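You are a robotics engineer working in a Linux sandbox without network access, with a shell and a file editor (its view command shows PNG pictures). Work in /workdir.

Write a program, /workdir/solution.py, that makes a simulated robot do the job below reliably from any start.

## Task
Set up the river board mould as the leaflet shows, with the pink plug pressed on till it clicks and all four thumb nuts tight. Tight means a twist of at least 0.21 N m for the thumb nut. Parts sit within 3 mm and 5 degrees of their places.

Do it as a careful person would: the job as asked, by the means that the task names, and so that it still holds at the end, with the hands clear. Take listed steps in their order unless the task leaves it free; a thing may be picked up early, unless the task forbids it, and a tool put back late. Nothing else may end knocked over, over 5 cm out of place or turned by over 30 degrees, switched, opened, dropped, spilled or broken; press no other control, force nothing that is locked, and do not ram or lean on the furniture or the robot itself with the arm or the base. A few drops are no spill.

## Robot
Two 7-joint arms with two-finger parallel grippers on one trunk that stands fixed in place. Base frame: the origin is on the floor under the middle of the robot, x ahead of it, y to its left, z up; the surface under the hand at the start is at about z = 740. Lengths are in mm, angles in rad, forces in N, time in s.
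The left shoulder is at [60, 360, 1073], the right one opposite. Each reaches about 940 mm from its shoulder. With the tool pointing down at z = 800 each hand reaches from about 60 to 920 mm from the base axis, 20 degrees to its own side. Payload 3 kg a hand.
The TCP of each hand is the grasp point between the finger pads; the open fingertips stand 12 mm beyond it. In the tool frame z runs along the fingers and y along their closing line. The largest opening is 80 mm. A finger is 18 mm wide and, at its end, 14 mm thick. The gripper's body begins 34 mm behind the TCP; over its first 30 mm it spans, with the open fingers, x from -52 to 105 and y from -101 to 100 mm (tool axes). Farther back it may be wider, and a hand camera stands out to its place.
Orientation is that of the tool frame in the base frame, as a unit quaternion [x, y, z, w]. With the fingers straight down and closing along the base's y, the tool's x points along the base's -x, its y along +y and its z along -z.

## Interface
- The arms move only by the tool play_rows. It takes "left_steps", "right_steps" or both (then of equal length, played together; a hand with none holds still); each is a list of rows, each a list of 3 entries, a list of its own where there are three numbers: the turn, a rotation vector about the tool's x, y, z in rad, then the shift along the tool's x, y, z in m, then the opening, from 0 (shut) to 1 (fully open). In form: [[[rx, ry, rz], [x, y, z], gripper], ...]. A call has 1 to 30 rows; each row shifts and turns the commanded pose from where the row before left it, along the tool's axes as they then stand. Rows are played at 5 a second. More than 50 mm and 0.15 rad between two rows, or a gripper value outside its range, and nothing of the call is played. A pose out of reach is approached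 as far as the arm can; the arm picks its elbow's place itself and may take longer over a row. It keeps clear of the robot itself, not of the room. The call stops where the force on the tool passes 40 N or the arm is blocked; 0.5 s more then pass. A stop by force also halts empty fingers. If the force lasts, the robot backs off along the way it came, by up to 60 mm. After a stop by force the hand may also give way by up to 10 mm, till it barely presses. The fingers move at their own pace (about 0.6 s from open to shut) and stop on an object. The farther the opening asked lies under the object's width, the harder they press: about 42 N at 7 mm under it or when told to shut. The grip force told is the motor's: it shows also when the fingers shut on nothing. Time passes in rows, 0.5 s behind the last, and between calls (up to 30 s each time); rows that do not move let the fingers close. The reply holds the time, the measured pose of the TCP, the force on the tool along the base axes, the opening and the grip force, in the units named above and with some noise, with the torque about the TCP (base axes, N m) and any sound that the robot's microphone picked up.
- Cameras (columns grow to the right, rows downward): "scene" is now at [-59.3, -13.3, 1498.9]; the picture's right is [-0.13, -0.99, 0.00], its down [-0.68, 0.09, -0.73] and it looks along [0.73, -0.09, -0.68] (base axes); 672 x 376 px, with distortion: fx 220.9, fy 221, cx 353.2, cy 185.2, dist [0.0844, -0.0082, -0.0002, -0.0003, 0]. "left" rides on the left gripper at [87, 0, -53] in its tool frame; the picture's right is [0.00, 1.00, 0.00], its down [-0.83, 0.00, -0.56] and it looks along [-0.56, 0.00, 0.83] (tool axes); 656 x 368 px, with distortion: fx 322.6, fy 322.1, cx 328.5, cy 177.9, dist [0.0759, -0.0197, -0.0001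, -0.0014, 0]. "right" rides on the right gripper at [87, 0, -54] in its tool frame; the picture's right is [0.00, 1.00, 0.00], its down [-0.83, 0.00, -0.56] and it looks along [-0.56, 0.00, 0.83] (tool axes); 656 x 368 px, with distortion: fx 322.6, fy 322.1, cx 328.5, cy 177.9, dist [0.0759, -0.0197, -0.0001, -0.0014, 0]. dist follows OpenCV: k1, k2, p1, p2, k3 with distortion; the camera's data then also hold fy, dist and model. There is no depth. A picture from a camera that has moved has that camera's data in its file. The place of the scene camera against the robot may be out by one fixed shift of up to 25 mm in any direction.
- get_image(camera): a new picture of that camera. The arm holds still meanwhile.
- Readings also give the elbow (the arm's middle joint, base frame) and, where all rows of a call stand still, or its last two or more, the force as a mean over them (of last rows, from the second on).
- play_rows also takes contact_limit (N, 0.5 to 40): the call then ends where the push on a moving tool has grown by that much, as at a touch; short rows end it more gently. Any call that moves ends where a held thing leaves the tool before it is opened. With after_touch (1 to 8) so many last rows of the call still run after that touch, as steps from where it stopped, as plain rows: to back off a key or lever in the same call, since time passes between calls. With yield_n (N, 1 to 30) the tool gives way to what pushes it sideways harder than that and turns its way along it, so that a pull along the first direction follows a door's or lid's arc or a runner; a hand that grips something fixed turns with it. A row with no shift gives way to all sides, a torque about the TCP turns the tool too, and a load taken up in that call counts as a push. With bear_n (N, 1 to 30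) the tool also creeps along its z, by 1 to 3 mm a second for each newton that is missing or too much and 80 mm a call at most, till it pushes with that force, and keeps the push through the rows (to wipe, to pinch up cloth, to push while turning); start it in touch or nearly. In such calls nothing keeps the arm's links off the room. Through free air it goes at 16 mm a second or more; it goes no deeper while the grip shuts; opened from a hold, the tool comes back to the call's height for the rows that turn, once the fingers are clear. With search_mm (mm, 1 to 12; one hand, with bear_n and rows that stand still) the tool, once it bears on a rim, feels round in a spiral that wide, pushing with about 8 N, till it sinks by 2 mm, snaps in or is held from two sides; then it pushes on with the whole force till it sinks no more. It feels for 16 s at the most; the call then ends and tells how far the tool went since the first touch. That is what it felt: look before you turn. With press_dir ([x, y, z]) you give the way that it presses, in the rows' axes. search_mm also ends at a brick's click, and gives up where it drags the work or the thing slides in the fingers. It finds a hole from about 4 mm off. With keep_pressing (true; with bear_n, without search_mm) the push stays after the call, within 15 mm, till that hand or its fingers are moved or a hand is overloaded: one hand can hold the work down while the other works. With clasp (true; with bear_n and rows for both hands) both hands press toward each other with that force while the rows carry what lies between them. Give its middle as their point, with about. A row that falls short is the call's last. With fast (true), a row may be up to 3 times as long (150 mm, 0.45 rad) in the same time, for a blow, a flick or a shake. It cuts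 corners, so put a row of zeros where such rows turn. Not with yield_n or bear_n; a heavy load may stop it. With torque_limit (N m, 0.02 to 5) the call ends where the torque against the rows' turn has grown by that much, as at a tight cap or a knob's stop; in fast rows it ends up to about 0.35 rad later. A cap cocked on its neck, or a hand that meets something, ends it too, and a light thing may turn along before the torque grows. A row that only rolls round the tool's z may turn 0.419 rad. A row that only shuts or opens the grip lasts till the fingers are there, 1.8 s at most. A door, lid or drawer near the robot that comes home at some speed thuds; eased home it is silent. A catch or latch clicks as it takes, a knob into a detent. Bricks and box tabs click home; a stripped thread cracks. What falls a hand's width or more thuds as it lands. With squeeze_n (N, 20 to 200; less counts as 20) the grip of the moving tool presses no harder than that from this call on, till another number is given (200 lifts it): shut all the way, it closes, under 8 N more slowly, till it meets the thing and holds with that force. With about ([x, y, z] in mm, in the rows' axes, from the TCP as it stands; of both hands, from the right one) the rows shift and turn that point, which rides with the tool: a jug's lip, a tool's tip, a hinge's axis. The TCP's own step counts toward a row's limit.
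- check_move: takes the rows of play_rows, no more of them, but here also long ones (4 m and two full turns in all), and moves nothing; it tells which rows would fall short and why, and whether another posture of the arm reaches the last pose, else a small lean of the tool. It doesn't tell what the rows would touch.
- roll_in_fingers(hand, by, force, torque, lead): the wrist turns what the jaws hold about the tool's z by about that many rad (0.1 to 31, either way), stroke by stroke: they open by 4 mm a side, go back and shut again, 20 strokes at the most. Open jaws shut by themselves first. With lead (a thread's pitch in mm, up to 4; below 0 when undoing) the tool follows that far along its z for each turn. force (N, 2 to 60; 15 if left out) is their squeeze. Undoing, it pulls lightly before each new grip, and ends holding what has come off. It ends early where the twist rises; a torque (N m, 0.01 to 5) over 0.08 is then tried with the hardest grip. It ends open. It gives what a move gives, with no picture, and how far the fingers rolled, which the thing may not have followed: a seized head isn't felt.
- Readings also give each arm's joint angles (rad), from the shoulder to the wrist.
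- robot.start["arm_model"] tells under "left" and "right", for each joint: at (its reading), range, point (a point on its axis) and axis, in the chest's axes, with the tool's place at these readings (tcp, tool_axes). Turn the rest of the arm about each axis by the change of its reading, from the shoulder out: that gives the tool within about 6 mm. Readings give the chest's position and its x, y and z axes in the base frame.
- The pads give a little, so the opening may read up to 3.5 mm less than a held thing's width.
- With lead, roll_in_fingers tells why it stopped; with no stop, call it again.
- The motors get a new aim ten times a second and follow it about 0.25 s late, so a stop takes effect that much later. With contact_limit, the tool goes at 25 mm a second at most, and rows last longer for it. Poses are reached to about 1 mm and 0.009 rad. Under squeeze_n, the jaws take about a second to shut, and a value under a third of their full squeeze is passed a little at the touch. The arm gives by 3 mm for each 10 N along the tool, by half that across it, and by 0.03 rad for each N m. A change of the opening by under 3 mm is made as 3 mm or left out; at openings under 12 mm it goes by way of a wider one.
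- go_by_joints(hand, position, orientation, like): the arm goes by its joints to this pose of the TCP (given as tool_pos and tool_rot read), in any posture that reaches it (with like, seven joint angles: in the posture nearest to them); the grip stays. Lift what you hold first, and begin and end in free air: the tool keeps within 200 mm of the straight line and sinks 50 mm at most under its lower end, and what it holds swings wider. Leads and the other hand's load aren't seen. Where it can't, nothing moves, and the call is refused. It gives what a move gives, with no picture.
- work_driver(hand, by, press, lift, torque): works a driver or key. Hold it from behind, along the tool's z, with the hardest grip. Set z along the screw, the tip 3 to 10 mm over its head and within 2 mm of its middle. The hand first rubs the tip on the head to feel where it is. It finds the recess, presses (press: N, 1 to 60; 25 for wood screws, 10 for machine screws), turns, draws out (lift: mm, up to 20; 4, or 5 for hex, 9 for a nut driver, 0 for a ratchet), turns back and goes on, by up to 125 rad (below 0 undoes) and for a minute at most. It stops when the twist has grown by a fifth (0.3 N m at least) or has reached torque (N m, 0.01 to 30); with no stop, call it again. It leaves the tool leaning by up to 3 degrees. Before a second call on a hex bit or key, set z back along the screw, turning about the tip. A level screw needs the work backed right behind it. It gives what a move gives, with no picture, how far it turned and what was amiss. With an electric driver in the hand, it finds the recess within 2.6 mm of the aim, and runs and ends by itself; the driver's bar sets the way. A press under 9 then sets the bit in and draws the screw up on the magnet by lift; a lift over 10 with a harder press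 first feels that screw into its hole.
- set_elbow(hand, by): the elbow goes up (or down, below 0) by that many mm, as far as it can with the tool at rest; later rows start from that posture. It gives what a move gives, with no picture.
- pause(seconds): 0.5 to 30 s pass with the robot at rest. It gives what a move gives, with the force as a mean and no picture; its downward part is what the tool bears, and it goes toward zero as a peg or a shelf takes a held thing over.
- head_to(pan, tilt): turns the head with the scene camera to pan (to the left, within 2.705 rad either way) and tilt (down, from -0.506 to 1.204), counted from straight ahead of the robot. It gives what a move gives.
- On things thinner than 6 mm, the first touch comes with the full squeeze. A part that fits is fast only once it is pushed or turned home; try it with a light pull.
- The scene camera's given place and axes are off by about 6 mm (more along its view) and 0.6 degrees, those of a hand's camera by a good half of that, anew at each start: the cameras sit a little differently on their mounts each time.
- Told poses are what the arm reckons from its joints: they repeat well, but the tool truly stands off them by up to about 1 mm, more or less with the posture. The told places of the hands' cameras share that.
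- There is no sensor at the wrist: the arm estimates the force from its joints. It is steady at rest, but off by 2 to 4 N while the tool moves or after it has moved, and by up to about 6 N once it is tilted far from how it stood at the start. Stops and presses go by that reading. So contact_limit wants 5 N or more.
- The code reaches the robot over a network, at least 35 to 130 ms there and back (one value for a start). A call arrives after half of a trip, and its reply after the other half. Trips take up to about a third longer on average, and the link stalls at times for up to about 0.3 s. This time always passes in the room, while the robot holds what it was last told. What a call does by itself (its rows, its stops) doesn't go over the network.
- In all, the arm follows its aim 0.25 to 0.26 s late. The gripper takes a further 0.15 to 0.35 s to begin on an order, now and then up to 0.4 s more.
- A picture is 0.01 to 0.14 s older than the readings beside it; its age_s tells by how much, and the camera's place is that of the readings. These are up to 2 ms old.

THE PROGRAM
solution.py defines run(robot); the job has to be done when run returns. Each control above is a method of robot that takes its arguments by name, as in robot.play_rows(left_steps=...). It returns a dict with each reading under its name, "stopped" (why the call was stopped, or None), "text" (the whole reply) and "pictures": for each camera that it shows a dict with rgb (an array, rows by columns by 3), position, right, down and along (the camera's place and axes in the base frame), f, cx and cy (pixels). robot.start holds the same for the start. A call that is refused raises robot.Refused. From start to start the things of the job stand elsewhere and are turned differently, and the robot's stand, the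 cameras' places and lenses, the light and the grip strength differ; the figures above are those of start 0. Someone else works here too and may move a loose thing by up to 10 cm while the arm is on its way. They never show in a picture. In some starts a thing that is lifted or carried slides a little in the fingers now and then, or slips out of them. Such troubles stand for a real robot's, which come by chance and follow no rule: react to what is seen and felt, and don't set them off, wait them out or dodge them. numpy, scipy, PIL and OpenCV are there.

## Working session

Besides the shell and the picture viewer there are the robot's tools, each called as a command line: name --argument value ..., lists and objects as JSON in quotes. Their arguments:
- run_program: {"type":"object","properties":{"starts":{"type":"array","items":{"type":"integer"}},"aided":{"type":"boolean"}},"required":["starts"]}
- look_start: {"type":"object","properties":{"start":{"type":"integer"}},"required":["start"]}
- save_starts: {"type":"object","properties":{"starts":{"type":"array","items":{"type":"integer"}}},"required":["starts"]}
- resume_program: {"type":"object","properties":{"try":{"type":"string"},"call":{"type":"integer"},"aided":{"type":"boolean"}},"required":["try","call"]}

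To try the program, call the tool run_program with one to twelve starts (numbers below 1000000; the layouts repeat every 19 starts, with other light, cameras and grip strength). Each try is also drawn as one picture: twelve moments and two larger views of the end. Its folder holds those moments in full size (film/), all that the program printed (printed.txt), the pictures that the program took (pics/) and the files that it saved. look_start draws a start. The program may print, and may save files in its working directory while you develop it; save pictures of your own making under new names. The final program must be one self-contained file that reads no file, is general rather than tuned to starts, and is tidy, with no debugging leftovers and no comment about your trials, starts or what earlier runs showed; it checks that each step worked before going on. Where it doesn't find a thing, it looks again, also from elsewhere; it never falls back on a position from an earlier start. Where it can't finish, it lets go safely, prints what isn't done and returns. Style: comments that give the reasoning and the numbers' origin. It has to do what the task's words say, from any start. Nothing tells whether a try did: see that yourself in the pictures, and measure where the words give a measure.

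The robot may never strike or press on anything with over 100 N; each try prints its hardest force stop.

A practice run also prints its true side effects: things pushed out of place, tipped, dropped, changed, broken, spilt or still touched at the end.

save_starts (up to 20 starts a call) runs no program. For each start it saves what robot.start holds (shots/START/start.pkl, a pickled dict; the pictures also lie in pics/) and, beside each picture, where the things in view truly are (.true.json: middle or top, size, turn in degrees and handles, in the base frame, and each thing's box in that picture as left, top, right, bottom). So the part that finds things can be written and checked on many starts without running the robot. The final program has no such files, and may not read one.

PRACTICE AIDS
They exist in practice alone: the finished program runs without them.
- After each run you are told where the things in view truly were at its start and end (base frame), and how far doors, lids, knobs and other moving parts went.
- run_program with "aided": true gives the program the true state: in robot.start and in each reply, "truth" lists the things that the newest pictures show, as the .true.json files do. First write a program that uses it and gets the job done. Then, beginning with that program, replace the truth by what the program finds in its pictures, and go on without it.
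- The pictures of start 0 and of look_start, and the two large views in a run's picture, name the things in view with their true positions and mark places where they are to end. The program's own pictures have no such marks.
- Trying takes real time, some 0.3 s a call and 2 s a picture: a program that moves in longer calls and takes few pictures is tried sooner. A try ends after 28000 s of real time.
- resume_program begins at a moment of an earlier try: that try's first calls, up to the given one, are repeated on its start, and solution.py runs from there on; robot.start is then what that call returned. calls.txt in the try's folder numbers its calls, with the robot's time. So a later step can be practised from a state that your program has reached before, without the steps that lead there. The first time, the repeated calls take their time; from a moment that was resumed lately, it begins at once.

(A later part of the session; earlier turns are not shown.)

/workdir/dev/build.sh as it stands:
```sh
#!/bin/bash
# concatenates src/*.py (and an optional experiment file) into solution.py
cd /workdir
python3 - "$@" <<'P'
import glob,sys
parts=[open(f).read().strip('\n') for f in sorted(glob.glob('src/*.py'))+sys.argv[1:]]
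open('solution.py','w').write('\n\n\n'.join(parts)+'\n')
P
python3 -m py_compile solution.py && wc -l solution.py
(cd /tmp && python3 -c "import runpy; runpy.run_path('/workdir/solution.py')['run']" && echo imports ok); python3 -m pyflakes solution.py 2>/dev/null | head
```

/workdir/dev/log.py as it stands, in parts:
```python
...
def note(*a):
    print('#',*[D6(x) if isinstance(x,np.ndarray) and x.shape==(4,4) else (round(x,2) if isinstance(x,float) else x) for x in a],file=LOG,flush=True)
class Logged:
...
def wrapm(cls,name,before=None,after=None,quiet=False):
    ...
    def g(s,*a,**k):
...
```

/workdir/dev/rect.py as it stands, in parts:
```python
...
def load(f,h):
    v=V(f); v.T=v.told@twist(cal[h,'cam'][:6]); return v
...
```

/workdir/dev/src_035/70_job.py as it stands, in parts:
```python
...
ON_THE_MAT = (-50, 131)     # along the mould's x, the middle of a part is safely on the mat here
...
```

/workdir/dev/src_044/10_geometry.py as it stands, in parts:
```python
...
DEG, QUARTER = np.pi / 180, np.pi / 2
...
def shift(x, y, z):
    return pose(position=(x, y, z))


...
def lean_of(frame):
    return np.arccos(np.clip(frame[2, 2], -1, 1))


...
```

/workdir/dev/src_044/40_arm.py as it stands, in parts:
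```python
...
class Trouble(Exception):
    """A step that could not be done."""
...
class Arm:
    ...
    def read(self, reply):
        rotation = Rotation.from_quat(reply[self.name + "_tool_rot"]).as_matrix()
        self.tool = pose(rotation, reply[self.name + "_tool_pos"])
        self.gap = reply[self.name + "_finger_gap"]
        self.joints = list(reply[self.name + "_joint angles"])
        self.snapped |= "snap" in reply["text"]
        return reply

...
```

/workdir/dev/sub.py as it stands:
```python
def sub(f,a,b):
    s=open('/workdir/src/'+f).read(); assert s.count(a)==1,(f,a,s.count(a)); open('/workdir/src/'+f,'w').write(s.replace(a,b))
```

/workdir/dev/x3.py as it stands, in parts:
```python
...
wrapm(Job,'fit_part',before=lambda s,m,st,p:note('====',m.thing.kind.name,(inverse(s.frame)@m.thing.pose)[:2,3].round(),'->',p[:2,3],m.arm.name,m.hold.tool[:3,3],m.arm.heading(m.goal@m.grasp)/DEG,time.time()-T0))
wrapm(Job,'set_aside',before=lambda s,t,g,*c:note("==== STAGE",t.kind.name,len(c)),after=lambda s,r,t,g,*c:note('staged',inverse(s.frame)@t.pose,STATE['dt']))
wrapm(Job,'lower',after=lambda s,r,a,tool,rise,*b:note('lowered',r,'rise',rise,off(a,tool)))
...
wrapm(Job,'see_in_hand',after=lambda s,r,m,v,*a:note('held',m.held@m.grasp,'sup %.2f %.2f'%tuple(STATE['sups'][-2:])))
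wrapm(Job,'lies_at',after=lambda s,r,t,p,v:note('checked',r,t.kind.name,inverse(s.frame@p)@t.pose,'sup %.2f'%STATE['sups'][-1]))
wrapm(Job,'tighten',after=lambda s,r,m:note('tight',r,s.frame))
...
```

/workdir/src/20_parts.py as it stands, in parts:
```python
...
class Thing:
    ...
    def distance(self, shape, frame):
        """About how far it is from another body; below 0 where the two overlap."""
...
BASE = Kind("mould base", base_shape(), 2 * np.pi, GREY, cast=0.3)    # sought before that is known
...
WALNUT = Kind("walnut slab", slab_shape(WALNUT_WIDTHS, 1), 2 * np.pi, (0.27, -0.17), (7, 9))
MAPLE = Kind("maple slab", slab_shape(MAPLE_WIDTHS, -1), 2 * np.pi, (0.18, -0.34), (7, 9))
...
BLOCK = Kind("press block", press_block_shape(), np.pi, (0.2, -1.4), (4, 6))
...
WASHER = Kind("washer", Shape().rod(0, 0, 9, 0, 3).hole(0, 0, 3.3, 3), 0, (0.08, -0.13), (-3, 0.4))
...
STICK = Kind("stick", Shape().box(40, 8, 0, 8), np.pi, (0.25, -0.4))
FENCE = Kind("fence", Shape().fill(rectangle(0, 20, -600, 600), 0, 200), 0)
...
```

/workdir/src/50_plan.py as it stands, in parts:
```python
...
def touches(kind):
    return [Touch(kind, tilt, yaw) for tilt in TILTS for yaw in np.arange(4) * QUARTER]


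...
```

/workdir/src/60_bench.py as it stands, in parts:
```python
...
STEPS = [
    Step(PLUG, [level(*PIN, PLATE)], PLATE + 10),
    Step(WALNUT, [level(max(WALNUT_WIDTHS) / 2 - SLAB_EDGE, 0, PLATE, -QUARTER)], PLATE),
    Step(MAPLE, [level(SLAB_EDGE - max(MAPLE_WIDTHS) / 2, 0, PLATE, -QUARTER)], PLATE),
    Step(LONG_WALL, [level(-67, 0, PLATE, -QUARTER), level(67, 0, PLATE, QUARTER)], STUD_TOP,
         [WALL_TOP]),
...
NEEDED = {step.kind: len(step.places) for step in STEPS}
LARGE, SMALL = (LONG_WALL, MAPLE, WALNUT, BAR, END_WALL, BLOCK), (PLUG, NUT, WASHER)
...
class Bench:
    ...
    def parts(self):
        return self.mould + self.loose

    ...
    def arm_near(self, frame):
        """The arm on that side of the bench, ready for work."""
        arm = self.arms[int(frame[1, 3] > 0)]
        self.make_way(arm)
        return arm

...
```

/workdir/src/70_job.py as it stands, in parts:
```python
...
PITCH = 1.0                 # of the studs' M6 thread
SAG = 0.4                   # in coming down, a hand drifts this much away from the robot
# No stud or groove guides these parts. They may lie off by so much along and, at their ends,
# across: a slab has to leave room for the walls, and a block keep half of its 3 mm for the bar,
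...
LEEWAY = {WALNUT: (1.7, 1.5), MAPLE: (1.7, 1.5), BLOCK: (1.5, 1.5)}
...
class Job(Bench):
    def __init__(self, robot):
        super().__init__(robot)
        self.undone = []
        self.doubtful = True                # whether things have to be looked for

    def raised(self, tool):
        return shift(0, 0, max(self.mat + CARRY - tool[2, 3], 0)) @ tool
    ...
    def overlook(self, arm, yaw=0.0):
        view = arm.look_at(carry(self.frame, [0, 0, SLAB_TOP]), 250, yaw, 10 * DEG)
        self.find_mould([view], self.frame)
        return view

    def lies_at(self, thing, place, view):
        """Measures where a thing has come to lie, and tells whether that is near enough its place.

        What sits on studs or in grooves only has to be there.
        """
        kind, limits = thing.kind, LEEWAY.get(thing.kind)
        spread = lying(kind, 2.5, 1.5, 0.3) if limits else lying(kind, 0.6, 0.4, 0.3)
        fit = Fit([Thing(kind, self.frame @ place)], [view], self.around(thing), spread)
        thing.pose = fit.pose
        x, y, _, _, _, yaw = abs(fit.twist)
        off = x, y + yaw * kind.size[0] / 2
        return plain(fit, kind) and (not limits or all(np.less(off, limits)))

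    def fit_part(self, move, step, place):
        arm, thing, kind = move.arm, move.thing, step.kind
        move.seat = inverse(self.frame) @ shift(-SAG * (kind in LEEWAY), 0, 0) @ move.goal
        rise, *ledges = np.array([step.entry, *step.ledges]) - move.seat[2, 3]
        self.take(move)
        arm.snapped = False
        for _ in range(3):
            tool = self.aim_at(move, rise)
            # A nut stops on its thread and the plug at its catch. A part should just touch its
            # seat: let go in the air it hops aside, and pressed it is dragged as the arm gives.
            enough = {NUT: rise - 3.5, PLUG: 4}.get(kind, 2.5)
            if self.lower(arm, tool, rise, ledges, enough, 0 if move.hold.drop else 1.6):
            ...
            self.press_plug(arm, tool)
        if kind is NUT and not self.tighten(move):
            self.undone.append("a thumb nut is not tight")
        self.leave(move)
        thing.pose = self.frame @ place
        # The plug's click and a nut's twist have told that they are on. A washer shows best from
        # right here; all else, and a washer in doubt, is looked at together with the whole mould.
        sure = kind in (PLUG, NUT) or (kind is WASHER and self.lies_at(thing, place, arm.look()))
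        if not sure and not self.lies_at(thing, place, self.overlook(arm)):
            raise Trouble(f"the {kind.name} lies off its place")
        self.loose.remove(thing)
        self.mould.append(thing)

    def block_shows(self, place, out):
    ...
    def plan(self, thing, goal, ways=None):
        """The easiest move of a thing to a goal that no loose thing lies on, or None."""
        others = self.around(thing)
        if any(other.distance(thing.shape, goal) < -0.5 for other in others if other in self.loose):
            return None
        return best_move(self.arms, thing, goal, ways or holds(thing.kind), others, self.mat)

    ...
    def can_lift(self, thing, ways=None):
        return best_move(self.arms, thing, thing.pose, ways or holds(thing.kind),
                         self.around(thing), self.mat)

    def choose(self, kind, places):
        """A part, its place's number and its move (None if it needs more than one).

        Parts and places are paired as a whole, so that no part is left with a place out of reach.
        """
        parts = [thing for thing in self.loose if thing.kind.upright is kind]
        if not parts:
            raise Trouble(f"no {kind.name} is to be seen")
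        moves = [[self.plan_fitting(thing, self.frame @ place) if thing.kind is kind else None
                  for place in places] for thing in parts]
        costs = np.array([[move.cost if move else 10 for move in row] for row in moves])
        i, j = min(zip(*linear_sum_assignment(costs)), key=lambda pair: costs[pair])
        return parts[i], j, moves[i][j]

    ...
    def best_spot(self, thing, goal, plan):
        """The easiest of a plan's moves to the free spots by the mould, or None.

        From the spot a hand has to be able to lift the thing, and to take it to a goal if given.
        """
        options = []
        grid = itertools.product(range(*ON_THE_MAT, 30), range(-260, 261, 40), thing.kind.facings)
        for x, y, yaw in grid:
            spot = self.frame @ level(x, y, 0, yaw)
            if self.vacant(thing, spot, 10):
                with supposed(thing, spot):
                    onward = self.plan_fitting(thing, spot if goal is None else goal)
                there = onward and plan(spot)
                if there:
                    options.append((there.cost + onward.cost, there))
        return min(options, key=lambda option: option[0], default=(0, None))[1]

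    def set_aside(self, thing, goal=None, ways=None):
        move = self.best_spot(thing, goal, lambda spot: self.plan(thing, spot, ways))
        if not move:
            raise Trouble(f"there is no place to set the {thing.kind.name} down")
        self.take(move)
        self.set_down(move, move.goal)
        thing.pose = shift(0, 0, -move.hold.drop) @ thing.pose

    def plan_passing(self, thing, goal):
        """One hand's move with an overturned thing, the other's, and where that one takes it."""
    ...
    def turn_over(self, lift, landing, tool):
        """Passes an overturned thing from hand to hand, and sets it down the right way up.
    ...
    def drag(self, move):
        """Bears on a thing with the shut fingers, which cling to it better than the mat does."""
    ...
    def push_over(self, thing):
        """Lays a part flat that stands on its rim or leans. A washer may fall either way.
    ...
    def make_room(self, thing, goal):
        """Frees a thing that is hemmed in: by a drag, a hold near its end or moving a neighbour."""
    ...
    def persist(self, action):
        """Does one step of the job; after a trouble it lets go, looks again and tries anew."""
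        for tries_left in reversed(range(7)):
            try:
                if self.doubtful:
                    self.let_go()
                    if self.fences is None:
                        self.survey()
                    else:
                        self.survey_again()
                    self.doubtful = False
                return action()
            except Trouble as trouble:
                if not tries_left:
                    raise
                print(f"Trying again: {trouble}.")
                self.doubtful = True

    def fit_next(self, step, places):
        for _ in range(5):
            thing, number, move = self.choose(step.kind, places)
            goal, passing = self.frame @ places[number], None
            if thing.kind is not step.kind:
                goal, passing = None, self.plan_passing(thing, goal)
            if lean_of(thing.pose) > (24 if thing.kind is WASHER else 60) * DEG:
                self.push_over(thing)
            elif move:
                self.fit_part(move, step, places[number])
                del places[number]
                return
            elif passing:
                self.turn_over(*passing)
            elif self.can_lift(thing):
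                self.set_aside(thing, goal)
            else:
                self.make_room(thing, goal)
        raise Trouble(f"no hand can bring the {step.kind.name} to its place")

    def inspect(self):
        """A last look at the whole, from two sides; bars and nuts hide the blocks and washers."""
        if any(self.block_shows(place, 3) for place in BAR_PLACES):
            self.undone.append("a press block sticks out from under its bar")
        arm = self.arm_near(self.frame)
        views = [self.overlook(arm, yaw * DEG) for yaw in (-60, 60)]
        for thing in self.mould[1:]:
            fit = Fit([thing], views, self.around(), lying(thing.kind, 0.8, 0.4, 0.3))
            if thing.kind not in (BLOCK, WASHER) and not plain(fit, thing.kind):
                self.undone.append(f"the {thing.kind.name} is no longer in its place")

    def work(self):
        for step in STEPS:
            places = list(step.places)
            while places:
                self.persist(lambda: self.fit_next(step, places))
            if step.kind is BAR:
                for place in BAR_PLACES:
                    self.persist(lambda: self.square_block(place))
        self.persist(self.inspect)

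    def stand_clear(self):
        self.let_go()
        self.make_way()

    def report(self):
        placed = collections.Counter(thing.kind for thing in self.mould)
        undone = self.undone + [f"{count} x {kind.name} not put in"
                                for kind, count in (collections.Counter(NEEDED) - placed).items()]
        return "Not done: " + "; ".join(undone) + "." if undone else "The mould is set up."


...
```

```bash
cd /workdir; cat > dev/x15.py <<'E'
# resume helper: dev/which.txt = "RUN CALL KIND_TO_STOP_AFTER"
wrapm(Job,'turn_over',before=lambda s,l,g,t:note('==== PASS',l.thing.kind.name,l.thing.kind.roll/DEG,inverse(s.frame)@l.thing.pose,l.arm.name,l.hold.x,l.hold.tilt/DEG,g.hold.x,g.hold.tilt/DEG,inverse(s.frame)@g.goal))
def resumed(robot):
    run,call,stop=open('/workdir/dev/which.txt').read().strip().split(' ',2); call=int(call); s=int(run.split('start')[1])
    L=open('/workdir/runs/%s/log.txt'%run).read().split('\n'); R=pickle.load(open('/workdir/runs/%s/rec.pkl'%run,'rb')); first=pickle.load(open('/workdir/shots/%d/start.pkl'%(s%19),'rb'))
    now=dict(robot.pause(seconds=0.5)); robot.start=dict(first,**now); robot.start['arm_model']=first['arm_model']; STATE['last']=robot.start
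    job=Job(robot); K={k.name:k for k in [BASE,STICK,FENCE,*NEEDED]}; ids={v['id']:v['arm'] for v in R['views']}
    mounts={ids[i]:m for f in R['fits'] for i,m,_ in f['views']}; g=next(l for l in L if l.startswith('# gains'))
    for a,x in zip(job.arms,re.findall(r'\[(.*?)\]',g)): a.mount=mounts[a.name]; a.first_joints=list(first[a.name+'_joint angles']); a.gain=np.array(x.split(),np.float32)
    i=next(i for i,l in enumerate(L) if l.startswith('%d '%call))
    m=[m for m in (re.match(r'  fit (\d+) approach',x) for x in L[:i]) if m][-1]; f=R['fits'][int(m[1])]
    T=[Thing(K[n],p) for n,p in f['others']+f['group']]; fr=T[0].pose
    job.fixed=[t for t in T if t.kind in(STICK,FENCE)]; job.mould=[t for t in T[:-1] if t not in job.fixed and abs((inverse(fr)@t.pose)[0,3])<75 and abs((inverse(fr)@t.pose)[1,3])<125]
    job.loose=[t for t in T if t not in job.fixed+job.mould]; job.fences=np.array([210,545,545.])
    return job,stop
def carry_on(job,stop):
    try:
        for step in STEPS:
            places=[p for p in step.places if not any(t.kind is step.kind and norm((inverse(job.frame)@t.pose-p)[:3,3])<10 for t in job.mould)]
            while places: job.persist(lambda: job.fit_next(step,places))
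            if step.kind.name==stop: break
    except Trouble as e: job.undone.append(str(e))
    job.stand_clear(); print(job.report())
def _run(robot): carry_on(*resumed(robot))
E
for s in 78 83 87 88; do grep -n -B1 -A2 "TROUBLE.*slipped" runs/044_start$s/log.txt | tail -4 | cut -c1-100; done
echo "044_start83 227 end wall" > dev/which.txt; dev/build.sh dev/log.py dev/x3.py dev/x15.py
```

```text
229-146 play {left: 10} t 326.7 [750.2  31.4 884.3] F [ 0.1 -0.9 -1.1] J [0.3 0.9 0.2]  gap 0.0 26.0
230:# TROUBLE take the part slipped out of the left hand
231-147 play {left: 27} t 332.7 [ 440.3  450.9 1032.7] F [-0.2 -0.7 -1.8] J [-0.  -0.4 -0.2]  gap 0.
232-148 play {right: 10} t 335.4 [ 717.9 -429.   971.7] F [ 0.3 -1.5  1. ] J [ 0.1  0.5 -0.2]  gap 8
349-225 play {right: 10} t 482.1 [ 812.7 -467.7  887.5] F [-2.  1.  0.] J [ 0.1  0.9 -0.3]  gap 0.0 
350:# TROUBLE take the part slipped out of the right hand
351-226 play {right: 6} t 483.9 [ 719.4 -453.7  976.9] F [ 0.8  0.2 -0.7] J [ 0.2  0.6 -0.4]  gap 79
352-227 image right
237-151 play {left: 16} t 320.6 [724.7 -54.7 885.1] F [0.2 0.7 0.5] J [0.4 1.  0.2]  gap 0.0 22.0 st
238:# TROUBLE fit_part the part slipped out of the left hand
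239-152 play {left: 19} t 324.9 [ 439.3  450.2 1033.5] F [-0.7  0.6  0.4] J [-0.1 -0.4 -0.1]  gap 0.
240-153 play {right: 9} t 327.3 [ 709.6 -415.8  975.6] F [ 0.4  0.6 -1.1] J [-0.3  0.5  0.3]  gap 79
177-113 play {right: 16} t 249.7 [ 696.5 -134.   888.1] F [-0.4 -1.9 -1.5] J [0.2 0.6 0.2]  gap 0.8 
178:# TROUBLE fit_part the part slipped out of the right hand
179-114 play {right: 14} t 253.1 [ 740.4 -396.2  976.8] F [-0.1 -2.  -0.9] J [ 0.   0.6 -0.1]  gap 7
180-115 image right
2097 solution.py
imports ok
```

resume_program --try "044_start83" --call 227

```text
start 83: the program ran to its end; ended at 732 s after 108 calls; force stops 0; side effects: none; picture: runs/045_start83/film.png
truly, at the start (base frame, mm): mould base middle [722.0, -154.0, 792.0], turned -90.0 degrees; long wall middle [766.0, 32.0, 770.0], turned -180.0 degrees; end wall middle [836.0, 162.0, 770.0], turned -90.0 degrees; walnut slab middle [741.0, 95.0, 762.0], turned 0.0 degrees; press block middle [686.0, 161.0, 760.0], turned -90.0 degrees; clamp bar middle [810.0, 216.0, 765.0], turned -90.0 degrees; long wall middle [768.0, -340.0, 770.0], turned 0.0 degrees; end wall middle [838.0, -468.0, 770.0], turned -90.0 degrees; maple slab middle [743.0, -403.0, 762.0], turned -180.0 degrees; press block middle [688.0, -469.0, 760.0], turned -90.0 degrees; clamp bar middle [813.0, -524.0, 765.0], turned -90.0 degrees; thick washer middle [775.0, 274.0, 761.0], turned -90.0 degrees; thick washer middle [840.0, 275.0, 761.0], turned -90.0 degrees; thick washer middle [778.0, -582.0, 761.0], turned -90.0 degrees; thick washer middle [843.0, -581.0, 761.0], turned -90.0 degrees; thumb nut middle [682.0, 218.0, 760.0], turned 0.0 degrees
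truly, at the end (base frame, mm): mould base middle [722.0, -154.0, 792.0], turned -90.0 degrees; long wall middle [654.0, -155.0, 790.0], turned -90.0 degrees; end wall middle [721.0, -38.0, 790.0], turned -89.0 degrees; walnut slab middle [686.0, -153.0, 782.0], turned -90.0 degrees; press block middle [686.0, 161.0, 760.0], turned -90.0 degrees; clamp bar middle [810.0, 216.0, 765.0], turned -90.0 degrees; long wall middle [789.0, -154.0, 790.0], turned 90.0 degrees; end wall middle [721.0, -270.0, 790.0], turned -90.0 degrees; maple slab middle [756.0, -153.0, 782.0], turned 90.0 degrees; press block middle [686.0, -470.0, 760.0], turned -91.0 degrees; clamp bar middle [813.0, -524.0, 765.0], turned -90.0 degrees; thick washer middle [778.0, -582.0, 761.0], turned -90.0 degrees; thumb nut middle [682.0, 218.0, 760.0], turned 0.0 degrees; thumb nut middle [705.0, 277.0, 760.0], turned 0.0 degrees; thumb nut middle [685.0, -526.0, 760.0], turned 0.0 degrees; thumb nut middle [708.0, -585.0, 760.0], turned 0.0 degrees
Not done: 2 x press block not put in; 2 x clamp bar not put in; 4 x washer not put in; 4 x thumb nut not put in.
```

```bash
cd /workdir; sed -n '/==== PASS/,/# stock/p' runs/045_start83/log.txt | cut -c1-230 | head -40; ls runs/045_start83/pics | wc -l; ls runs/045_start83/film
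```

```text
# ==== PASS end wall 90.0 [  86.23 -281.45    0.32   -0.      0.01  164.22] right -25 0.0 30 0.0 [-50. 260.   0.   0.   0.   0.]
40 play {left: 19} t 584.2 [ 438.   450.4 1033.1] F [ 0.7  0.1 -0.3] J [-0.3 -0.4  0.1]  gap 17.4 0.1  
41 play {left: 3} t 585.4 [ 439.9  450.  1033.1] F [-0.9 -0.9  1.5] J [-0.3 -0.4  0.1]  gap 17.4 0.0  
42 play {right: 12} t 588.4 [ 784.4 -429.4  886.9] F [-0.9  0.7 -0.2] J [ 0.   0.8 -0.1]  gap 45.8 0.1  
43 image right
  fit 12 approach end wall 1 sup 1.00 [ 0.46 -0.01  0.03  0.    0.    0.11] 0.0s
44 play {right: 5} t 590.3 [ 784.  -429.8  794.6] F [-0.8 -1.2  0.2] J [-0.   0.9 -0.1]  gap 45.8 0.0  
45 image right
  fit 13 approach end wall 1 sup 0.98 [ 0.21 -0.11  0.14 -0.    0.   -0.08] 0.0s
46 play {right: 9, contact_limit: 10} t 592.9 [ 784.1 -429.9  767.1] F [ 0.7 -2.1  0.8] J [-0.   1.  -0.1]  gap 45.8 0.1  
47 play {right: 3} t 594.6 [ 784.1 -430.   767.2] F [ 0.8 -2.   0.9] J [-0.   1.  -0.1]  gap 35.3 31.2  
48 play {right: 12} t 597.6 [ 784.  -429.8  886.6] F [ 0.2 -0.8  0.8] J [ 0.   0.8 -0.1]  gap 35.3 31.3  
49 image right
  fit 14 <genexpr> end wall 1 sup 0.84 [-0.01 -0.12  0.    0.02 -0.01 -0.18] 0.0s
  fit 15 <genexpr> end wall 1 sup 1.00 [-0.8  -0.02 -0.6   0.02 -1.52 -0.56] 0.0s
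# held [-0.35 -0.02 -0.21  0.02 -1.8  -0.56] sup 0.84 1.00
50 play {right: 25} t 603.4 [703.3  33.8 963.2] F [-2.8  0.5  1.7] J [0.1 0.7 0.4]  gap 35.3 30.5  
51 image right
  fit 16 <genexpr> end wall 1 sup 0.56 [-0.05  0.01 -0.04  0.    0.01 -0.03] 0.0s
  fit 17 <genexpr> end wall 1 sup 0.98 [-0.85  0.03 -0.4  -0.08  0.68 -0.1 ] 0.0s
# held [-1.21  0.01 -0.6  -0.06 -1.12 -0.66] sup 0.56 0.98
52 play {left: 17} t 607.6 [760.3  75.8 995.2] F [ 0.1 -1.7  0.8] J [0.  0.7 0.3]  gap 27.3 0.0  
53 play {left: 11, contact_limit: 10} t 610.4 [760.9  51.7 970.5] F [ 1.1 -0.5  0.9] J [0.1 0.7 0.3]  gap 27.3 0.2  
54 play {left: 3} t 612.1 [761.3  52.4 969.8] F [ 3.2  0.  -0.3] J [0.1 0.7 0.3]  gap 11.3 31.3  
55 play {right: 3} t 613.5 [704.1  34.  963.3] F [-0.9 -0.5  2.3] J [0.1 0.7 0.4]  gap 51.2 0.1  
56 play {right: 5} t 615.1 [ 703.8  -51.5 1048.2] F [-1.8  0.5 -0.3] J [0.  0.5 0.4]  gap 51.2 0.0  
57 play {right: 14} t 618.6 [ 440.  -450.3 1033.6] F [-0.2  0.6  1.1] J [-0.3 -0.4  0.1]  gap 51.2 0.0  
58 play {left: 14} t 622.0 [697.9 105.2 798.7] F [ 0.4 -1.4  0.7] J [ 0.5  0.8 -0.1]  gap 11.3 30.7  
59 play {left: 9, contact_limit: 8} t 624.4 [698.6 104.7 787.9] F [0.2 0.1 5.8] J [ 0.5  0.8 -0.1]  gap 11.3 31.3  
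60 play {left: 3} t 626.5 [698.5 104.8 787.9] F [ 0.  -1.3  1.4] J [ 0.5  0.8 -0.1]  gap 17.2 0.0  
61 play {left: 9} t 628.9 [697.7 104.8 887.1] F [ 0.1 -0.5  2.1] J [ 0.5  0.6 -0.1]  gap 17.2 0.1  
62 play {left: 14} t 632.4 [ 439.9  449.3 1033.8] F [-0.4 -0.8  1.2] J [ 0.1 -0.5 -0.4]  gap 17.2 0.1  
63 go_b {hand: left, position: [440.0, 450.1, 1033.1], like: [0.24, -0.14, 0.08, 2.32, 0.01, 0.96, 0.31], orientation: [0.0, 1.0, 0.0, 0.0]} t 633.3 [ 440.   449.7 1033.2] F [-2.4  0.4 -0.6] J [ 0.1 -0.5 -0.3]  gap 17.2 0.0  
64 play {right: 9} t 635.8 [ 683.2 -457.5  975.9] F [ 0.2 -0.9 -0.1] J [-0.3  0.4  0.1]  gap 80.0 0.1  
65 image right
66 play {right: 15} t 639.5 [ 704.5 -545.7  976. ] F [ 0.2 -1.3  0.4] J [-0.4  0.5  0.2]  gap 80.0 0.1  
67 image right
68 play {right: 13} t 642.9 [ 713.  -339.7  981.4] F [-0.7 -0.1 -0.5] J [-0.4  0.3  0.5]  gap 80.0 0.0  
69 image right
70 play {right: 22} t 648.1 [ 440.  -450.8 1033.8] F [-0.6 -2.   0.7] J [-0.5 -0.5  0.3]  gap 80.0 0.1  
58
00_0s.png
01_30s.png
02_60s.png
03_112s.png
04_147s.png
05_202s.png
06_261s.png
07_323s.png
08_402s.png
09_500s.png
10_624s.png
11_732s.png
```

View /workdir/runs/045_start83/film.png

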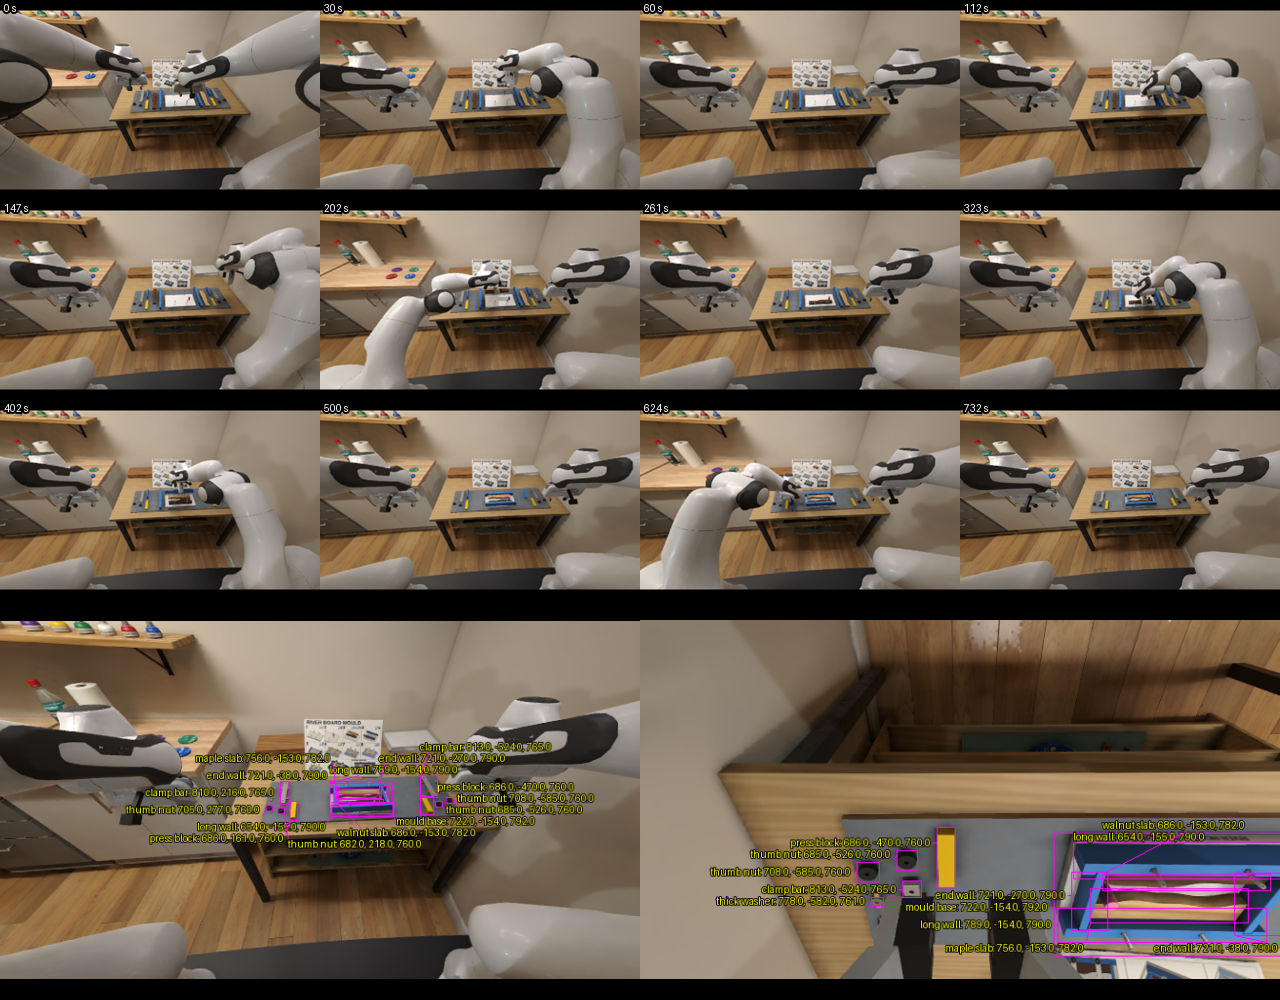

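```bash
cd /workdir; cat > dev/i7.py <<'E'
import glob,re,numpy as np,collections
np.set_printoptions(precision=2,suppress=True,linewidth=200)
D=collections.defaultdict(list)
for f in sorted(glob.glob('runs/03[45]_*/log.txt')+glob.glob('runs/04[14]_*/log.txt')):
    hd=None
    for l in open(f):
        if l.startswith('# ===='): hd=l
        if l.startswith('# held'): held=np.array(re.search(r'\[(.*?)\]',l)[1].split(),float)
        m=re.match(r'# checked (\w+) (\w+) slab \[(.*?)\]',l)
        if m:
            B=re.findall(r'\[(.*?)\]',hd); arm='left' if ' left ' in hd else 'right'
            D[m[2],arm].append((f.split('/')[1],np.array(m[3].split(),float)[[0,1,5]],np.array(B[2].split(),float)[0],np.array(B[3].split(),float)[[0,2]],held[[0,2,4]],m[1]))
for k,v in D.items():
    a=np.array([x[1] for x in v]); print(k,len(v),'mean',a.mean(0),'sd',a.std(0))
    if k[0]=='walnut':
        for x in sorted(v,key=lambda x:x[1][0]): print('   ',*x)
E
python3 dev/i7.py
```

```text
('walnut', 'left') 35 mean [1.01 0.06 0.01] sd [0.58 0.38 0.26]
    044_start78 [-0.53  0.07 -0.25] -20.48 [-90.71  -5.  ] [-0.15  0.2   0.24] True
    034_start47 [-0.08 -0.71  0.1 ] 8.64 [-90.52 -15.  ] [-0.05  0.51  0.33] True
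    041_start75 [ 0.24 -0.26 -0.3 ] -20.48 [-89.97  -5.  ] [-0.16 -0.16  0.22] True
    034_start54 [ 0.29 -0.07  0.55] 8.26 [-93.03 -20.  ] [ 0.67 -0.11  0.2 ] True
    044_start85 [0.3  0.34 0.1 ] 8.64 [-90.43 -15.  ] [ 0.01 -0.41  0.09] True
    035_start57 [ 0.54  0.2  -0.04] 9.52 [-87.94  -5.  ] [0.67 1.28 0.54] True
    035_start60 [ 0.55  0.06 -0.14] 8.26 [-93.25 -20.  ] [0.22 0.9  0.32] True
    041_start66 [ 0.61 -0.29  0.09] 8.64 [-90.31 -15.  ] [2.17 0.93 0.33] True
    041_start74 [ 0.62 -0.13  0.31] 13.64 [-89.28 -15.  ] [-0.2   0.11  0.16] True
    044_start81 [ 0.68 -0.04 -0.29] 8.64 [-92.31 -15.  ] [-0.08 -0.9   0.21] True
    041_start73 [0.73 0.13 0.23] 8.26 [-92.9 -20. ] [-0.59 -0.26 -0.  ] True
    041_start68 [ 0.75  0.05 -0.49] 8.64 [-93.76 -15.  ] [ 0.47 -0.2   0.19] True
    035_start55 [0.81 0.18 0.11] 9.06 [-89.47 -10.  ] [-0.26  0.48  0.18] True
    035_start63 [ 0.83 -0.29  0.38] 8.26 [-91.75 -20.  ] [-0.03 -0.44  0.14] True
    044_start87 [ 0.85  0.06 -0.08] 8.64 [-93.64 -15.  ] [ 0.56 -0.15  0.64] True
    041_start76 [ 0.9  -0.24 -0.01] 9.52 [-87.78  -5.  ] [0.91 0.78 0.24] True
    034_start52 [0.91 0.46 0.01] 8.26 [-92.25 -20.  ] [-0.31 -0.95 -0.23] True
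    041_start71 [ 1.05 -0.02  0.3 ] 8.26 [-92.41 -20.  ] [ 1.02 -0.08  0.18] True
    035_start62 [ 1.15  0.31 -0.12] 8.64 [-92.22 -15.  ] [-0.31 -0.28  0.01] True
    041_start72 [ 1.18 -0.74  0.35] 8.26 [-89.86 -20.  ] [ 2.55  3.22 -2.91] True
    035_start56 [1.21 0.29 0.04] 9.06 [-90.03 -10.  ] [ 0.01 -0.21  0.05] True
    044_start86 [ 1.22 -0.1  -0.03] 9.06 [-91.99 -10.  ] [ 0.51 -1.22  0.09] True
    041_start67 [ 1.33  0.21 -0.16] 9.06 [-91.84 -10.  ] [ 1.26  2.85 -1.09] True
    041_start69 [ 1.33 -0.   -0.2 ] 14.06 [-86.61 -10.  ] [-0.09 -0.73  0.2 ] True
    044_start80 [ 1.35 -0.45 -0.1 ] 8.26 [-87.82 -20.  ] [-0.26  0.6   0.01] True
    034_start46 [ 1.37  0.88 -0.19] 8.26 [-89.32 -20.  ] [0.26 0.24 0.13] True
    044_start79 [1.38 0.35 0.01] 8.26 [-93.32 -20.  ] [ 1.05 -0.23  0.29] True
    044_start82 [ 1.45  0.25 -0.09] 8.26 [-91.69 -20.  ] [1.36 1.34 0.36] True
    035_start64 [ 1.52  1.01 -0.21] 8.26 [-89.75 -20.  ] [-0.84  1.43  0.31] True
    034_start50 [1.55 0.64 0.1 ] 14.06 [-86.65 -10.  ] [0.37 0.1  0.16] True
    041_start65 [ 1.59 -0.19  0.39] 8.26 [-89.35 -20.  ] [1.72 1.21 0.55] True
    035_start59 [ 1.69  0.15 -0.09] 8.64 [-90.47 -15.  ] [-0.36 -0.18  0.26] True
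    044_start83 [ 1.72 -0.39  0.6 ] 8.26 [-89.65 -20.  ] [ 1.83  3.26 -1.65] False
    044_start88 [ 1.97 -0.1  -0.48] 14.06 [-86.67 -10.  ] [-1.49 -0.34  0.09] False
    044_start84 [ 2.35  0.61 -0.22] 8.26 [-89.26 -20.  ] [-0.52  0.48  0.35] False
('maple', 'right') 40 mean [ 0.2  -0.04 -0.01] sd [0.39 0.45 0.17]
('walnut', 'right') 8 mean [-0.03  0.1  -0.04] sd [0.72 0.31 0.13]
    044_start83 [-1.07 -0.11 -0.03] 15.0 [90.34 -0.  ] [-0.26 -0.58  0.15] True
    044_start88 [-0.88 -0.16  0.07] 15.0 [93.47  0.  ] [-1.55 -0.16 -0.08] True
    044_start84 [-0.52  0.38 -0.23] 15.0 [90.88 -0.  ] [-0.33  0.62 -0.14] True
    034_start51 [-0.32 -0.32  0.12] 13.26 [88.58 20.  ] [ 0.17 -0.13 -0.69] True
    044_start77 [0.34 0.45 0.01] 8.26 [86.11 20.  ] [1.04 0.47 0.02] True
    035_start61 [ 0.56  0.14 -0.22] 8.26 [91.95 20.  ] [ 0.63  0.09 -0.11] True
    035_start58 [ 0.57 -0.18  0.08] 12.96 [86.18 25.  ] [ 0.57  1.15 -0.1 ] True
    041_start70 [ 1.07  0.56 -0.14] 13.26 [88.59 20.  ] [-0.83 -0.26  0.21] True
```

```bash
cd /workdir; cat > dev/i8.py <<'E'
import glob,re,numpy as np,collections
np.set_printoptions(precision=2,suppress=True,linewidth=200)
D=collections.defaultdict(list)
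for f in sorted(glob.glob('runs/03[45]_*/log.txt')+glob.glob('runs/04[14]_*/log.txt')):
    for l in open(f):
        if l.startswith('# ===='): hd=l
        m=re.match(r'# checked (\w+) (walnut slab|maple slab|press block) \[(.*?)\]',l)
        if m:
            B=re.findall(r'\[(.*?)\]',hd); arm='left' if ' left ' in hd else 'right'; yaw,_,t=np.radians(np.array(B[3].split(),float))
            o=np.array(m[3].split(),float); o=np.array([o[1],-o[0]]) if 'slab' in m[2] else o[:2]
            D[m[2],arm].append(np.r_[o,-np.sin(t)*np.cos(yaw),-np.sin(t)*np.sin(yaw)])
for k,v in D.items():
    v=np.array(v); print(k,len(v),'mean XY',v[:,:2].mean(0),'sd',v[:,:2].std(0),'lean',v[:,2:].mean(0),v[:,2:].std(0))
v=np.vstack([np.c_[np.array(v),np.full(len(v),k[1]=='left')] for k,v in D.items() if 'slab' in k[0]])
A=np.c_[v[:,3],v[:,4],np.ones(len(v))]; c=np.linalg.lstsq(A,v[:,1],rcond=None)[0]; print('slab Y = lean,left,const',c,(v[:,1]-A@c).std())
c=v[:,3]@v[:,1]/(v[:,3]@v[:,3]); print(c,(v[:,1]-c*v[:,3]).std())
v=np.vstack([np.array(v) for k,v in D.items() if 'block' in k[0]]); A=np.c_[v[:,2],np.ones(len(v))]; print('block X',np.linalg.lstsq(A,v[:,0],rcond=None)[0])
E
python3 dev/i8.py
```

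```text
('walnut slab', 'left') 35 mean XY [ 0.06 -1.01] sd [0.38 0.58] lean [-0.   -0.26] [0.01 0.09]
('maple slab', 'right') 40 mean XY [-0.04 -0.2 ] sd [0.45 0.39] lean [0. 0.] [0. 0.]
('press block', 'right') 49 mean XY [-0.26 -0.04] sd [0.36 0.49] lean [ 0.02 -0.  ] [0.06 0.  ]
('press block', 'left') 27 mean XY [-0.06  0.1 ] sd [0.47 0.76] lean [ 0.11 -0.  ] [0.06 0.  ]
('walnut slab', 'right') 8 mean XY [0.1  0.03] sd [0.31 0.72] lean [-0.01 -0.22] [0.01 0.18]
slab Y = lean,left,const [ 1.26 -0.57 -0.11] 0.5021221026982069
3.2351118829962315 0.5446718343680939
block X [ 0.67 -0.23]
```

```bash
cd /workdir; cat > /tmp/e.py <<'E'
exec(open('/workdir/dev/sub.py').read())
sub('70_job.py','''SAG = 0.4                   # in coming down, a hand drifts this much away from the robot
''','''SAG = 0.4                   # in coming down, a hand drifts this much away from the robot,
SKID = 2.2                  # and this times the sine of its tilt the way that its fingers point
''')
sub('70_job.py','''        move.seat = inverse(self.frame) @ shift(-SAG * (kind in LEEWAY), 0, 0) @ move.goal
''','''        drift = (kind in LEEWAY) * (np.r_[SAG, 0] + SKID * (move.goal @ move.grasp)[:2, 2])
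        move.seat = inverse(self.frame) @ shift(*-drift, 0) @ move.goal
''')
sub('70_job.py','''        self.doubtful = True                # whether things have to be looked for
''','''        self.doubtful = True                # whether things have to be looked for
        self.shaken = False                 # whether a fall may have shifted the slabs
''')
sub('70_job.py','''    def lies_at(self, thing, place, view):''','''    def lies_at(self, thing, place, view, slack=0.0):''')
sub('70_job.py','all(np.less(off, limits)))','all(np.less(off, np.add(limits, slack))))')
sub('70_job.py','''        if not sure and not self.lies_at(thing, place, self.overlook(arm)):
            raise Trouble(f"the {kind.name} lies off its place")
        self.loose.remove(thing)
        self.mould.append(thing)
''','''        self.accept(thing, sure or self.lies_at(thing, place, self.overlook(arm)))

    def accept(self, thing, in_place):
        if not in_place:
            raise Trouble(f"the {thing.kind.name} lies off its place")
        self.loose.remove(thing)
        self.mould.append(thing)

    def check_slabs(self):
        """A part that fell on the mould may have shifted them; such a slab counts as loose again.

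        That shows once the part is off the mould, and as long as no block covers the slabs.
        """
        base, put_in = self.mould[0], {thing.kind: thing for thing in self.mould}
        if (not self.shaken or BLOCK in put_in or any(map(self.missing, LARGE))
                or any(thing.distance(base.shape, base.pose) < 3 for thing in self.loose)):
            return
        for step in STEPS:
            slab = put_in.get(step.kind)
            if step.kind in (WALNUT, MAPLE) and slab:
                view = self.overlook(self.arm_near(self.frame))
                if not self.lies_at(slab, step.places[0], view, slack=0.6):
                    self.mould.remove(slab)
                    self.loose.append(slab)
        self.shaken = False

    def slide_back(self, slab, place):
        """The move that drags a shifted slab home, where its wall leaves no room for a finger.

        It goes 1.5 mm farther outward, so that the wall squares it.
        """
        goal = self.frame @ shift(1.5 * np.sign(place[0, 3]), 0, 0) @ place
        if slab.kind in (WALNUT, MAPLE) and abs(slab.pose - goal).max() < 25:
            return self.plan(slab, goal, touches(slab.kind))
        return None
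''')
sub('70_job.py','''                    options.append((there.cost + onward.cost, there))
''','''                    off_middle = abs(x - np.mean(ON_THE_MAT)) / 100
                    options.append((there.cost + onward.cost + off_middle, there))
''')
sub('70_job.py','''                print(f"Trying again: {trouble}.")
                self.doubtful = True
''','''                print(f"Trying again: {trouble}.")
                self.doubtful = self.shaken = True
''')
a=open('/workdir/src/70_job.py').read(); i=a.index('    def fit_next('); j=a.index('    def inspect(')
a=a[:i]+'''    def empty_places(self, step):
        filled = [(inverse(self.frame) @ thing.pose)[:3, 3]
                  for thing in self.mould if thing.kind is step.kind]
        return [place for place in step.places
                if all(norm(place[:3, 3] - spot) > 10 for spot in filled)]

    def advance(self):
        """Puts the next part in, or does what has to be done with it first."""
        self.check_slabs()
        step = next(filter(self.empty_places, STEPS))
        thing, place, move = self.choose(step.kind, self.empty_places(step))
        goal = self.frame @ place if thing.kind is step.kind else None
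        if lean_of(thing.pose) > (24 if thing.kind is WASHER else 60) * DEG:
            self.push_over(thing)
        elif move:
            self.fit_part(move, step, place)
        elif goal is None and (passing := self.plan_passing(thing, self.frame @ place)):
            self.turn_over(*passing)
        elif slide := self.slide_back(thing, place):
            self.drag(slide)
            self.accept(thing, self.lies_at(thing, place, self.overlook(slide.arm), slack=0.6))
        elif self.can_lift(thing):
            self.set_aside(thing, goal)
        else:
            self.make_room(thing, goal)

    def fit_next(self, step):
        count = len(self.empty_places(step))
        for _ in range(8):
            self.advance()
            if len(self.empty_places(step)) < count:
                return
        raise Trouble(f"no hand can bring the {step.kind.name} to its place")

'''+a[j:]
open('/workdir/src/70_job.py','w').write(a)
sub('70_job.py','''            places = list(step.places)
            while places:
                self.persist(lambda: self.fit_next(step, places))
''','''            while self.empty_places(step):
                self.persist(lambda: self.fit_next(step))
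''')
sub('70_job.py','''"""A part, its place's number and its move''','''"""A part, its place and its move''')
sub('70_job.py','return parts[i], j, moves[i][j]','return parts[i], places[j], moves[i][j]')
E
python3 /tmp/e.py; awk 'length>100' src/*.py
python3 - <<'E'
s=open('/workdir/dev/log.py').read().replace("lambda s,r,t,p,v:note('checked'","lambda s,r,t,p,v,**k:note('checked'").replace("before=lambda s,t,g,*c:note(\"==== STAGE\",t.kind.name,len(c)),after=lambda s,r,t,g,*c:","before=lambda s,t,*c:note(\"==== STAGE\",t.kind.name,len(c)),after=lambda s,r,t,*c:")
open('/workdir/dev/log.py','w').write(s)
s=open('/workdir/dev/x15.py').read()
i=s.index("            places=[p for"); j=s.index("            if step.kind.name==stop")
s=s[:i]+"            while job.empty_places(step): job.persist(lambda: job.fit_next(step))\n"+s[j:]
s=s.replace("job.fences=np.array([210,545,545.])","job.fences=np.array([210,545,545.]); job.shaken=True")
open('/workdir/dev/x15.py','w').write(s)
E
echo "044_start87 153 end wall" > dev/which.txt; dev/build.sh dev/log.py dev/x3.py dev/x15.py
```

```text
2144 solution.py
imports ok
```

resume_program --try "044_start87" --call 153

```text
start 87: the program crashed; ended at 539 s after 72 calls; force stops 0; side effects: none; picture: runs/046_start87/film.png
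truly, at the start (base frame, mm): mould base middle [716.0, -136.0, 792.0], turned -94.0 degrees; long wall middle [773.0, 46.0, 770.0], turned 176.0 degrees; end wall middle [851.0, 170.0, 770.0], turned -94.0 degrees; walnut slab middle [752.0, 110.0, 762.0], turned -4.0 degrees; press block middle [702.0, 180.0, 760.0], turned -94.0 degrees; clamp bar middle [830.0, 227.0, 765.0], turned -94.0 degrees; long wall middle [749.0, -325.0, 770.0], turned -4.0 degrees; end wall middle [810.0, -458.0, 770.0], turned -94.0 degrees; maple slab middle [720.0, -387.0, 762.0], turned 176.0 degrees; press block middle [660.0, -449.0, 760.0], turned -94.0 degrees; clamp bar middle [782.0, -512.0, 765.0], turned -94.0 degrees; thick washer middle [799.0, 287.0, 761.0], turned -94.0 degrees; thick washer middle [864.0, 283.0, 761.0], turned -94.0 degrees; thick washer middle [743.0, -567.0, 761.0], turned -94.0 degrees; thick washer middle [808.0, -571.0, 761.0], turned -94.0 degrees; thumb nut middle [703.0, 237.0, 760.0], turned -4.0 degrees
truly, at the end (base frame, mm): mould base middle [716.0, -136.0, 792.0], turned -94.0 degrees; long wall middle [736.0, -399.0, 770.0], turned 176.0 degrees; end wall middle [851.0, 170.0, 770.0], turned -94.0 degrees; walnut slab middle [680.0, -135.0, 782.0], turned -93.0 degrees; press block middle [702.0, 180.0, 760.0], turned -94.0 degrees; clamp bar middle [830.0, 227.0, 765.0], turned -94.0 degrees; long wall middle [783.0, -141.0, 790.0], turned 85.0 degrees; end wall middle [810.0, -458.0, 770.0], turned -94.0 degrees; maple slab middle [751.0, -139.0, 782.0], turned 85.0 degrees; press block middle [660.0, -448.0, 760.0], turned -94.0 degrees; clamp bar middle [782.0, -512.0, 765.0], turned -94.0 degrees; thick washer middle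 [799.0, 287.0, 761.0], turned -94.0 degrees; thick washer middle [864.0, 283.0, 761.0], turned -94.0 degrees; thumb nut middle [703.0, 237.0, 760.0], turned -4.0 degrees; thumb nut middle [729.0, 295.0, 760.0], turned -4.0 degrees; thumb nut middle [654.0, -505.0, 760.0], turned -4.0 degrees
Traceback (most recent call last):
  File "solution.py", line 2108, in run
    try: _run(Logged(robot))
         ~~~~^^^^^^^^^^^^^^^
  File "solution.py", line 2144, in _run
    def _run(robot): carry_on(*resumed(robot))
                     ~~~~~~~~^^^^^^^^^^^^^^^^^
  File "solution.py", line 2140, in carry_on
    while job.empty_places(step): job.persist(lambda: job.fit_next(step))
                                  ~~~~~~~~~~~^^^^^^^^^^^^^^^^^^^^^^^^^^^^
  File "solution.py", line 1947, in persist
    return action()
  File "solution.py", line 2140, in <lambda>
    while job.empty_places(step): job.persist(lambda: job.fit_next(step))
                                                      ~~~~~~~~~~~~^^^^^^
  File "solution.py", line 1983, in fit_next
    self.advance()
    ~~~~~~~~~~~~^^
  File "solution.py", line 1962, in advance
    self.check_slabs()
    ~~~~~~~~~~~~~~~~^^
  File "solution.py", line 1681, in check_slabs
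    if not self.lies_at(slab, step.places[0], view, slack=0.6):
           ~~~~~~~~~~~~^^^^^^^^^^^^^^^^^^^^^^^^^^^^^^^^^^^^^^^
  File "solution.py", line 2084, in g
    if after: after(s,r,*a,**k)
              ~~~~~^^^^^^^^^^^^
TypeError: <lambda>() got an unexpected keyword argument 'slack'
```

```bash
cd /workdir; grep -n "lies_at" dev/log.py dev/x3.py | cut -c1-150; sed -n '/==== PASS/,/# stock/p' runs/046_start87/log.txt | cut -c1-200 | head -28; tail -5 runs/046_start87/calls.txt | cut -c1-150
```

```text
dev/x3.py:13:wrapm(Job,'lies_at',after=lambda s,r,t,p,v:note('checked',r,t.kind.name,inverse(s.frame@p)@t.pose,'sup %.2f'%STATE['sups'][-1]))
# ==== PASS long wall 90.0 [  1.   126.69  22.54  -6.03   6.    90.03] left 25 0.0 -30 0.0 [  40. -260.    0.    0.    0.   -0.]
34 play {left: 16} t 444.8 [728.8  17.7 885.1] F [-0.3  1.   0.4] J [ 0.5  0.8 -0. ]  gap 45.9 0.0  
35 image left
  fit 0 approach long wall 1 sup 1.00 [ 0.12  0.38 -0.62 -0.    0.   -0.1 ] 0.1s
36 play {left: 4} t 446.2 [729.1  17.8 813.3] F [ 1.3 -0.4 -0.7] J [ 0.5  0.9 -0. ]  gap 45.9 0.1  
37 image left
  fit 1 approach long wall 1 sup 1.00 [-0.   -0.25  0.27  0.    0.01  0.06] 0.0s
38 play {left: 9, contact_limit: 10} t 448.7 [729.1  17.7 786.1] F [ 0.7 -0.1  2. ] J [ 0.5  1.  -0. ]  gap 45.9 0.0  
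39 play {left: 3} t 450.3 [729.   17.8 786.2] F [-0.1  0.3  1.6] J [ 0.5  1.  -0. ]  gap 35.8 27.9  
40 play {left: 10} t 452.8 [728.7  17.8 885. ] F [ 1.4  0.4 -2.2] J [ 0.5  0.8 -0. ]  gap 35.8 28.6  
41 image left
  fit 2 <genexpr> long wall 1 sup 1.00 [-0.    0.27 -0.32 -0.04  0.14  0.64] 0.0s
  fit 3 <genexpr> long wall 1 sup 1.00 [-0.    0.23 -0.45 -0.01  0.12  0.69] 0.0s
# held [ 1.2   0.28 -1.17 -0.04  0.42  0.64] sup 1.00 1.00
42 play {left: 20} t 457.5 [765.8  75.  962.5] F [ 2.1 -0.1  0.6] J [-0.2  0.8  0.6]  gap 35.8 27.6  
43 image left
  fit 4 <genexpr> long wall 1 sup 1.00 [-0.   -0.07 -0.07 -0.01  0.06  0.06] 0.0s
  fit 5 <genexpr> long wall 1 sup 1.00 [ 0.02 -0.06  0.01  0.    0.19  0.05] 0.0s
# held [ 1.2   0.21 -1.24 -0.04  0.48  0.71] sup 1.00 1.00
44 play {right: 18} t 461.7 [709.3  34.8 991.9] F [-1.2  1.9 -0.2] J [0.4 0.6 0. ]  gap 35.8 0.0  
45 play {right: 3} t 462.9 [709.2  34.6 994.6] F [-1.   1.4 -0.3] J [0.4 0.6 0. ]  gap 35.8 0.1  
46 play {right: 11, contact_limit: 10} t 465.6 [710.   59.6 969.7] F [-0.7 -0.7  0.3] J [0.5 0.7 0. ]  gap 35.8 0.1  
47 play {right: 3} t 467.2 [710.   59.5 969.7] F [-0.8 -0.6  0.4] J [0.5 0.7 0. ]  gap 19.9 28.0  
48 play {left: 3} t 468.7 [766.2  75.  962. ] F [2.  0.9 1. ] J [-0.2  0.8  0.6]  gap 51.8 0.0  
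49 play {left: 5} t 470.4 [ 766.   160.2 1047.5] F [1.8 0.  0.5] J [-0.4  0.7  0.6]  gap 51.8 0.1  
50 play {left: 13} t 473.6 [ 439.3  449.8 1032.8] F [ 1.  -0.5 -0.5] J [-0.7 -0.5  0.5]  gap 51.8 0.1  
51 go_b {hand: left, position: [439.9, 450.2, 1033.1], like: [0.15, -0.23, 0.13, 2.47, 0.04, 0.9, 0.25], orientation: [0.0, 1.0, 0.0, 0.0]} t 475.6 [ 440.   449.9 1033.3] F [-0.7 -1.1  0.6] J [ 0.  -0
52 play {right: 26} t 481.3 [ 706.5 -397.2  797.5] F [-1.3  1.  -2.1] J [ 0.3  0.7 -0.4]  gap 19.9 27.9  
221 513.6 s play_rows
222 513.6 s get_image
223 519.8 s play_rows
224 538.9 s play_rows
225 538.9 s get_image
```

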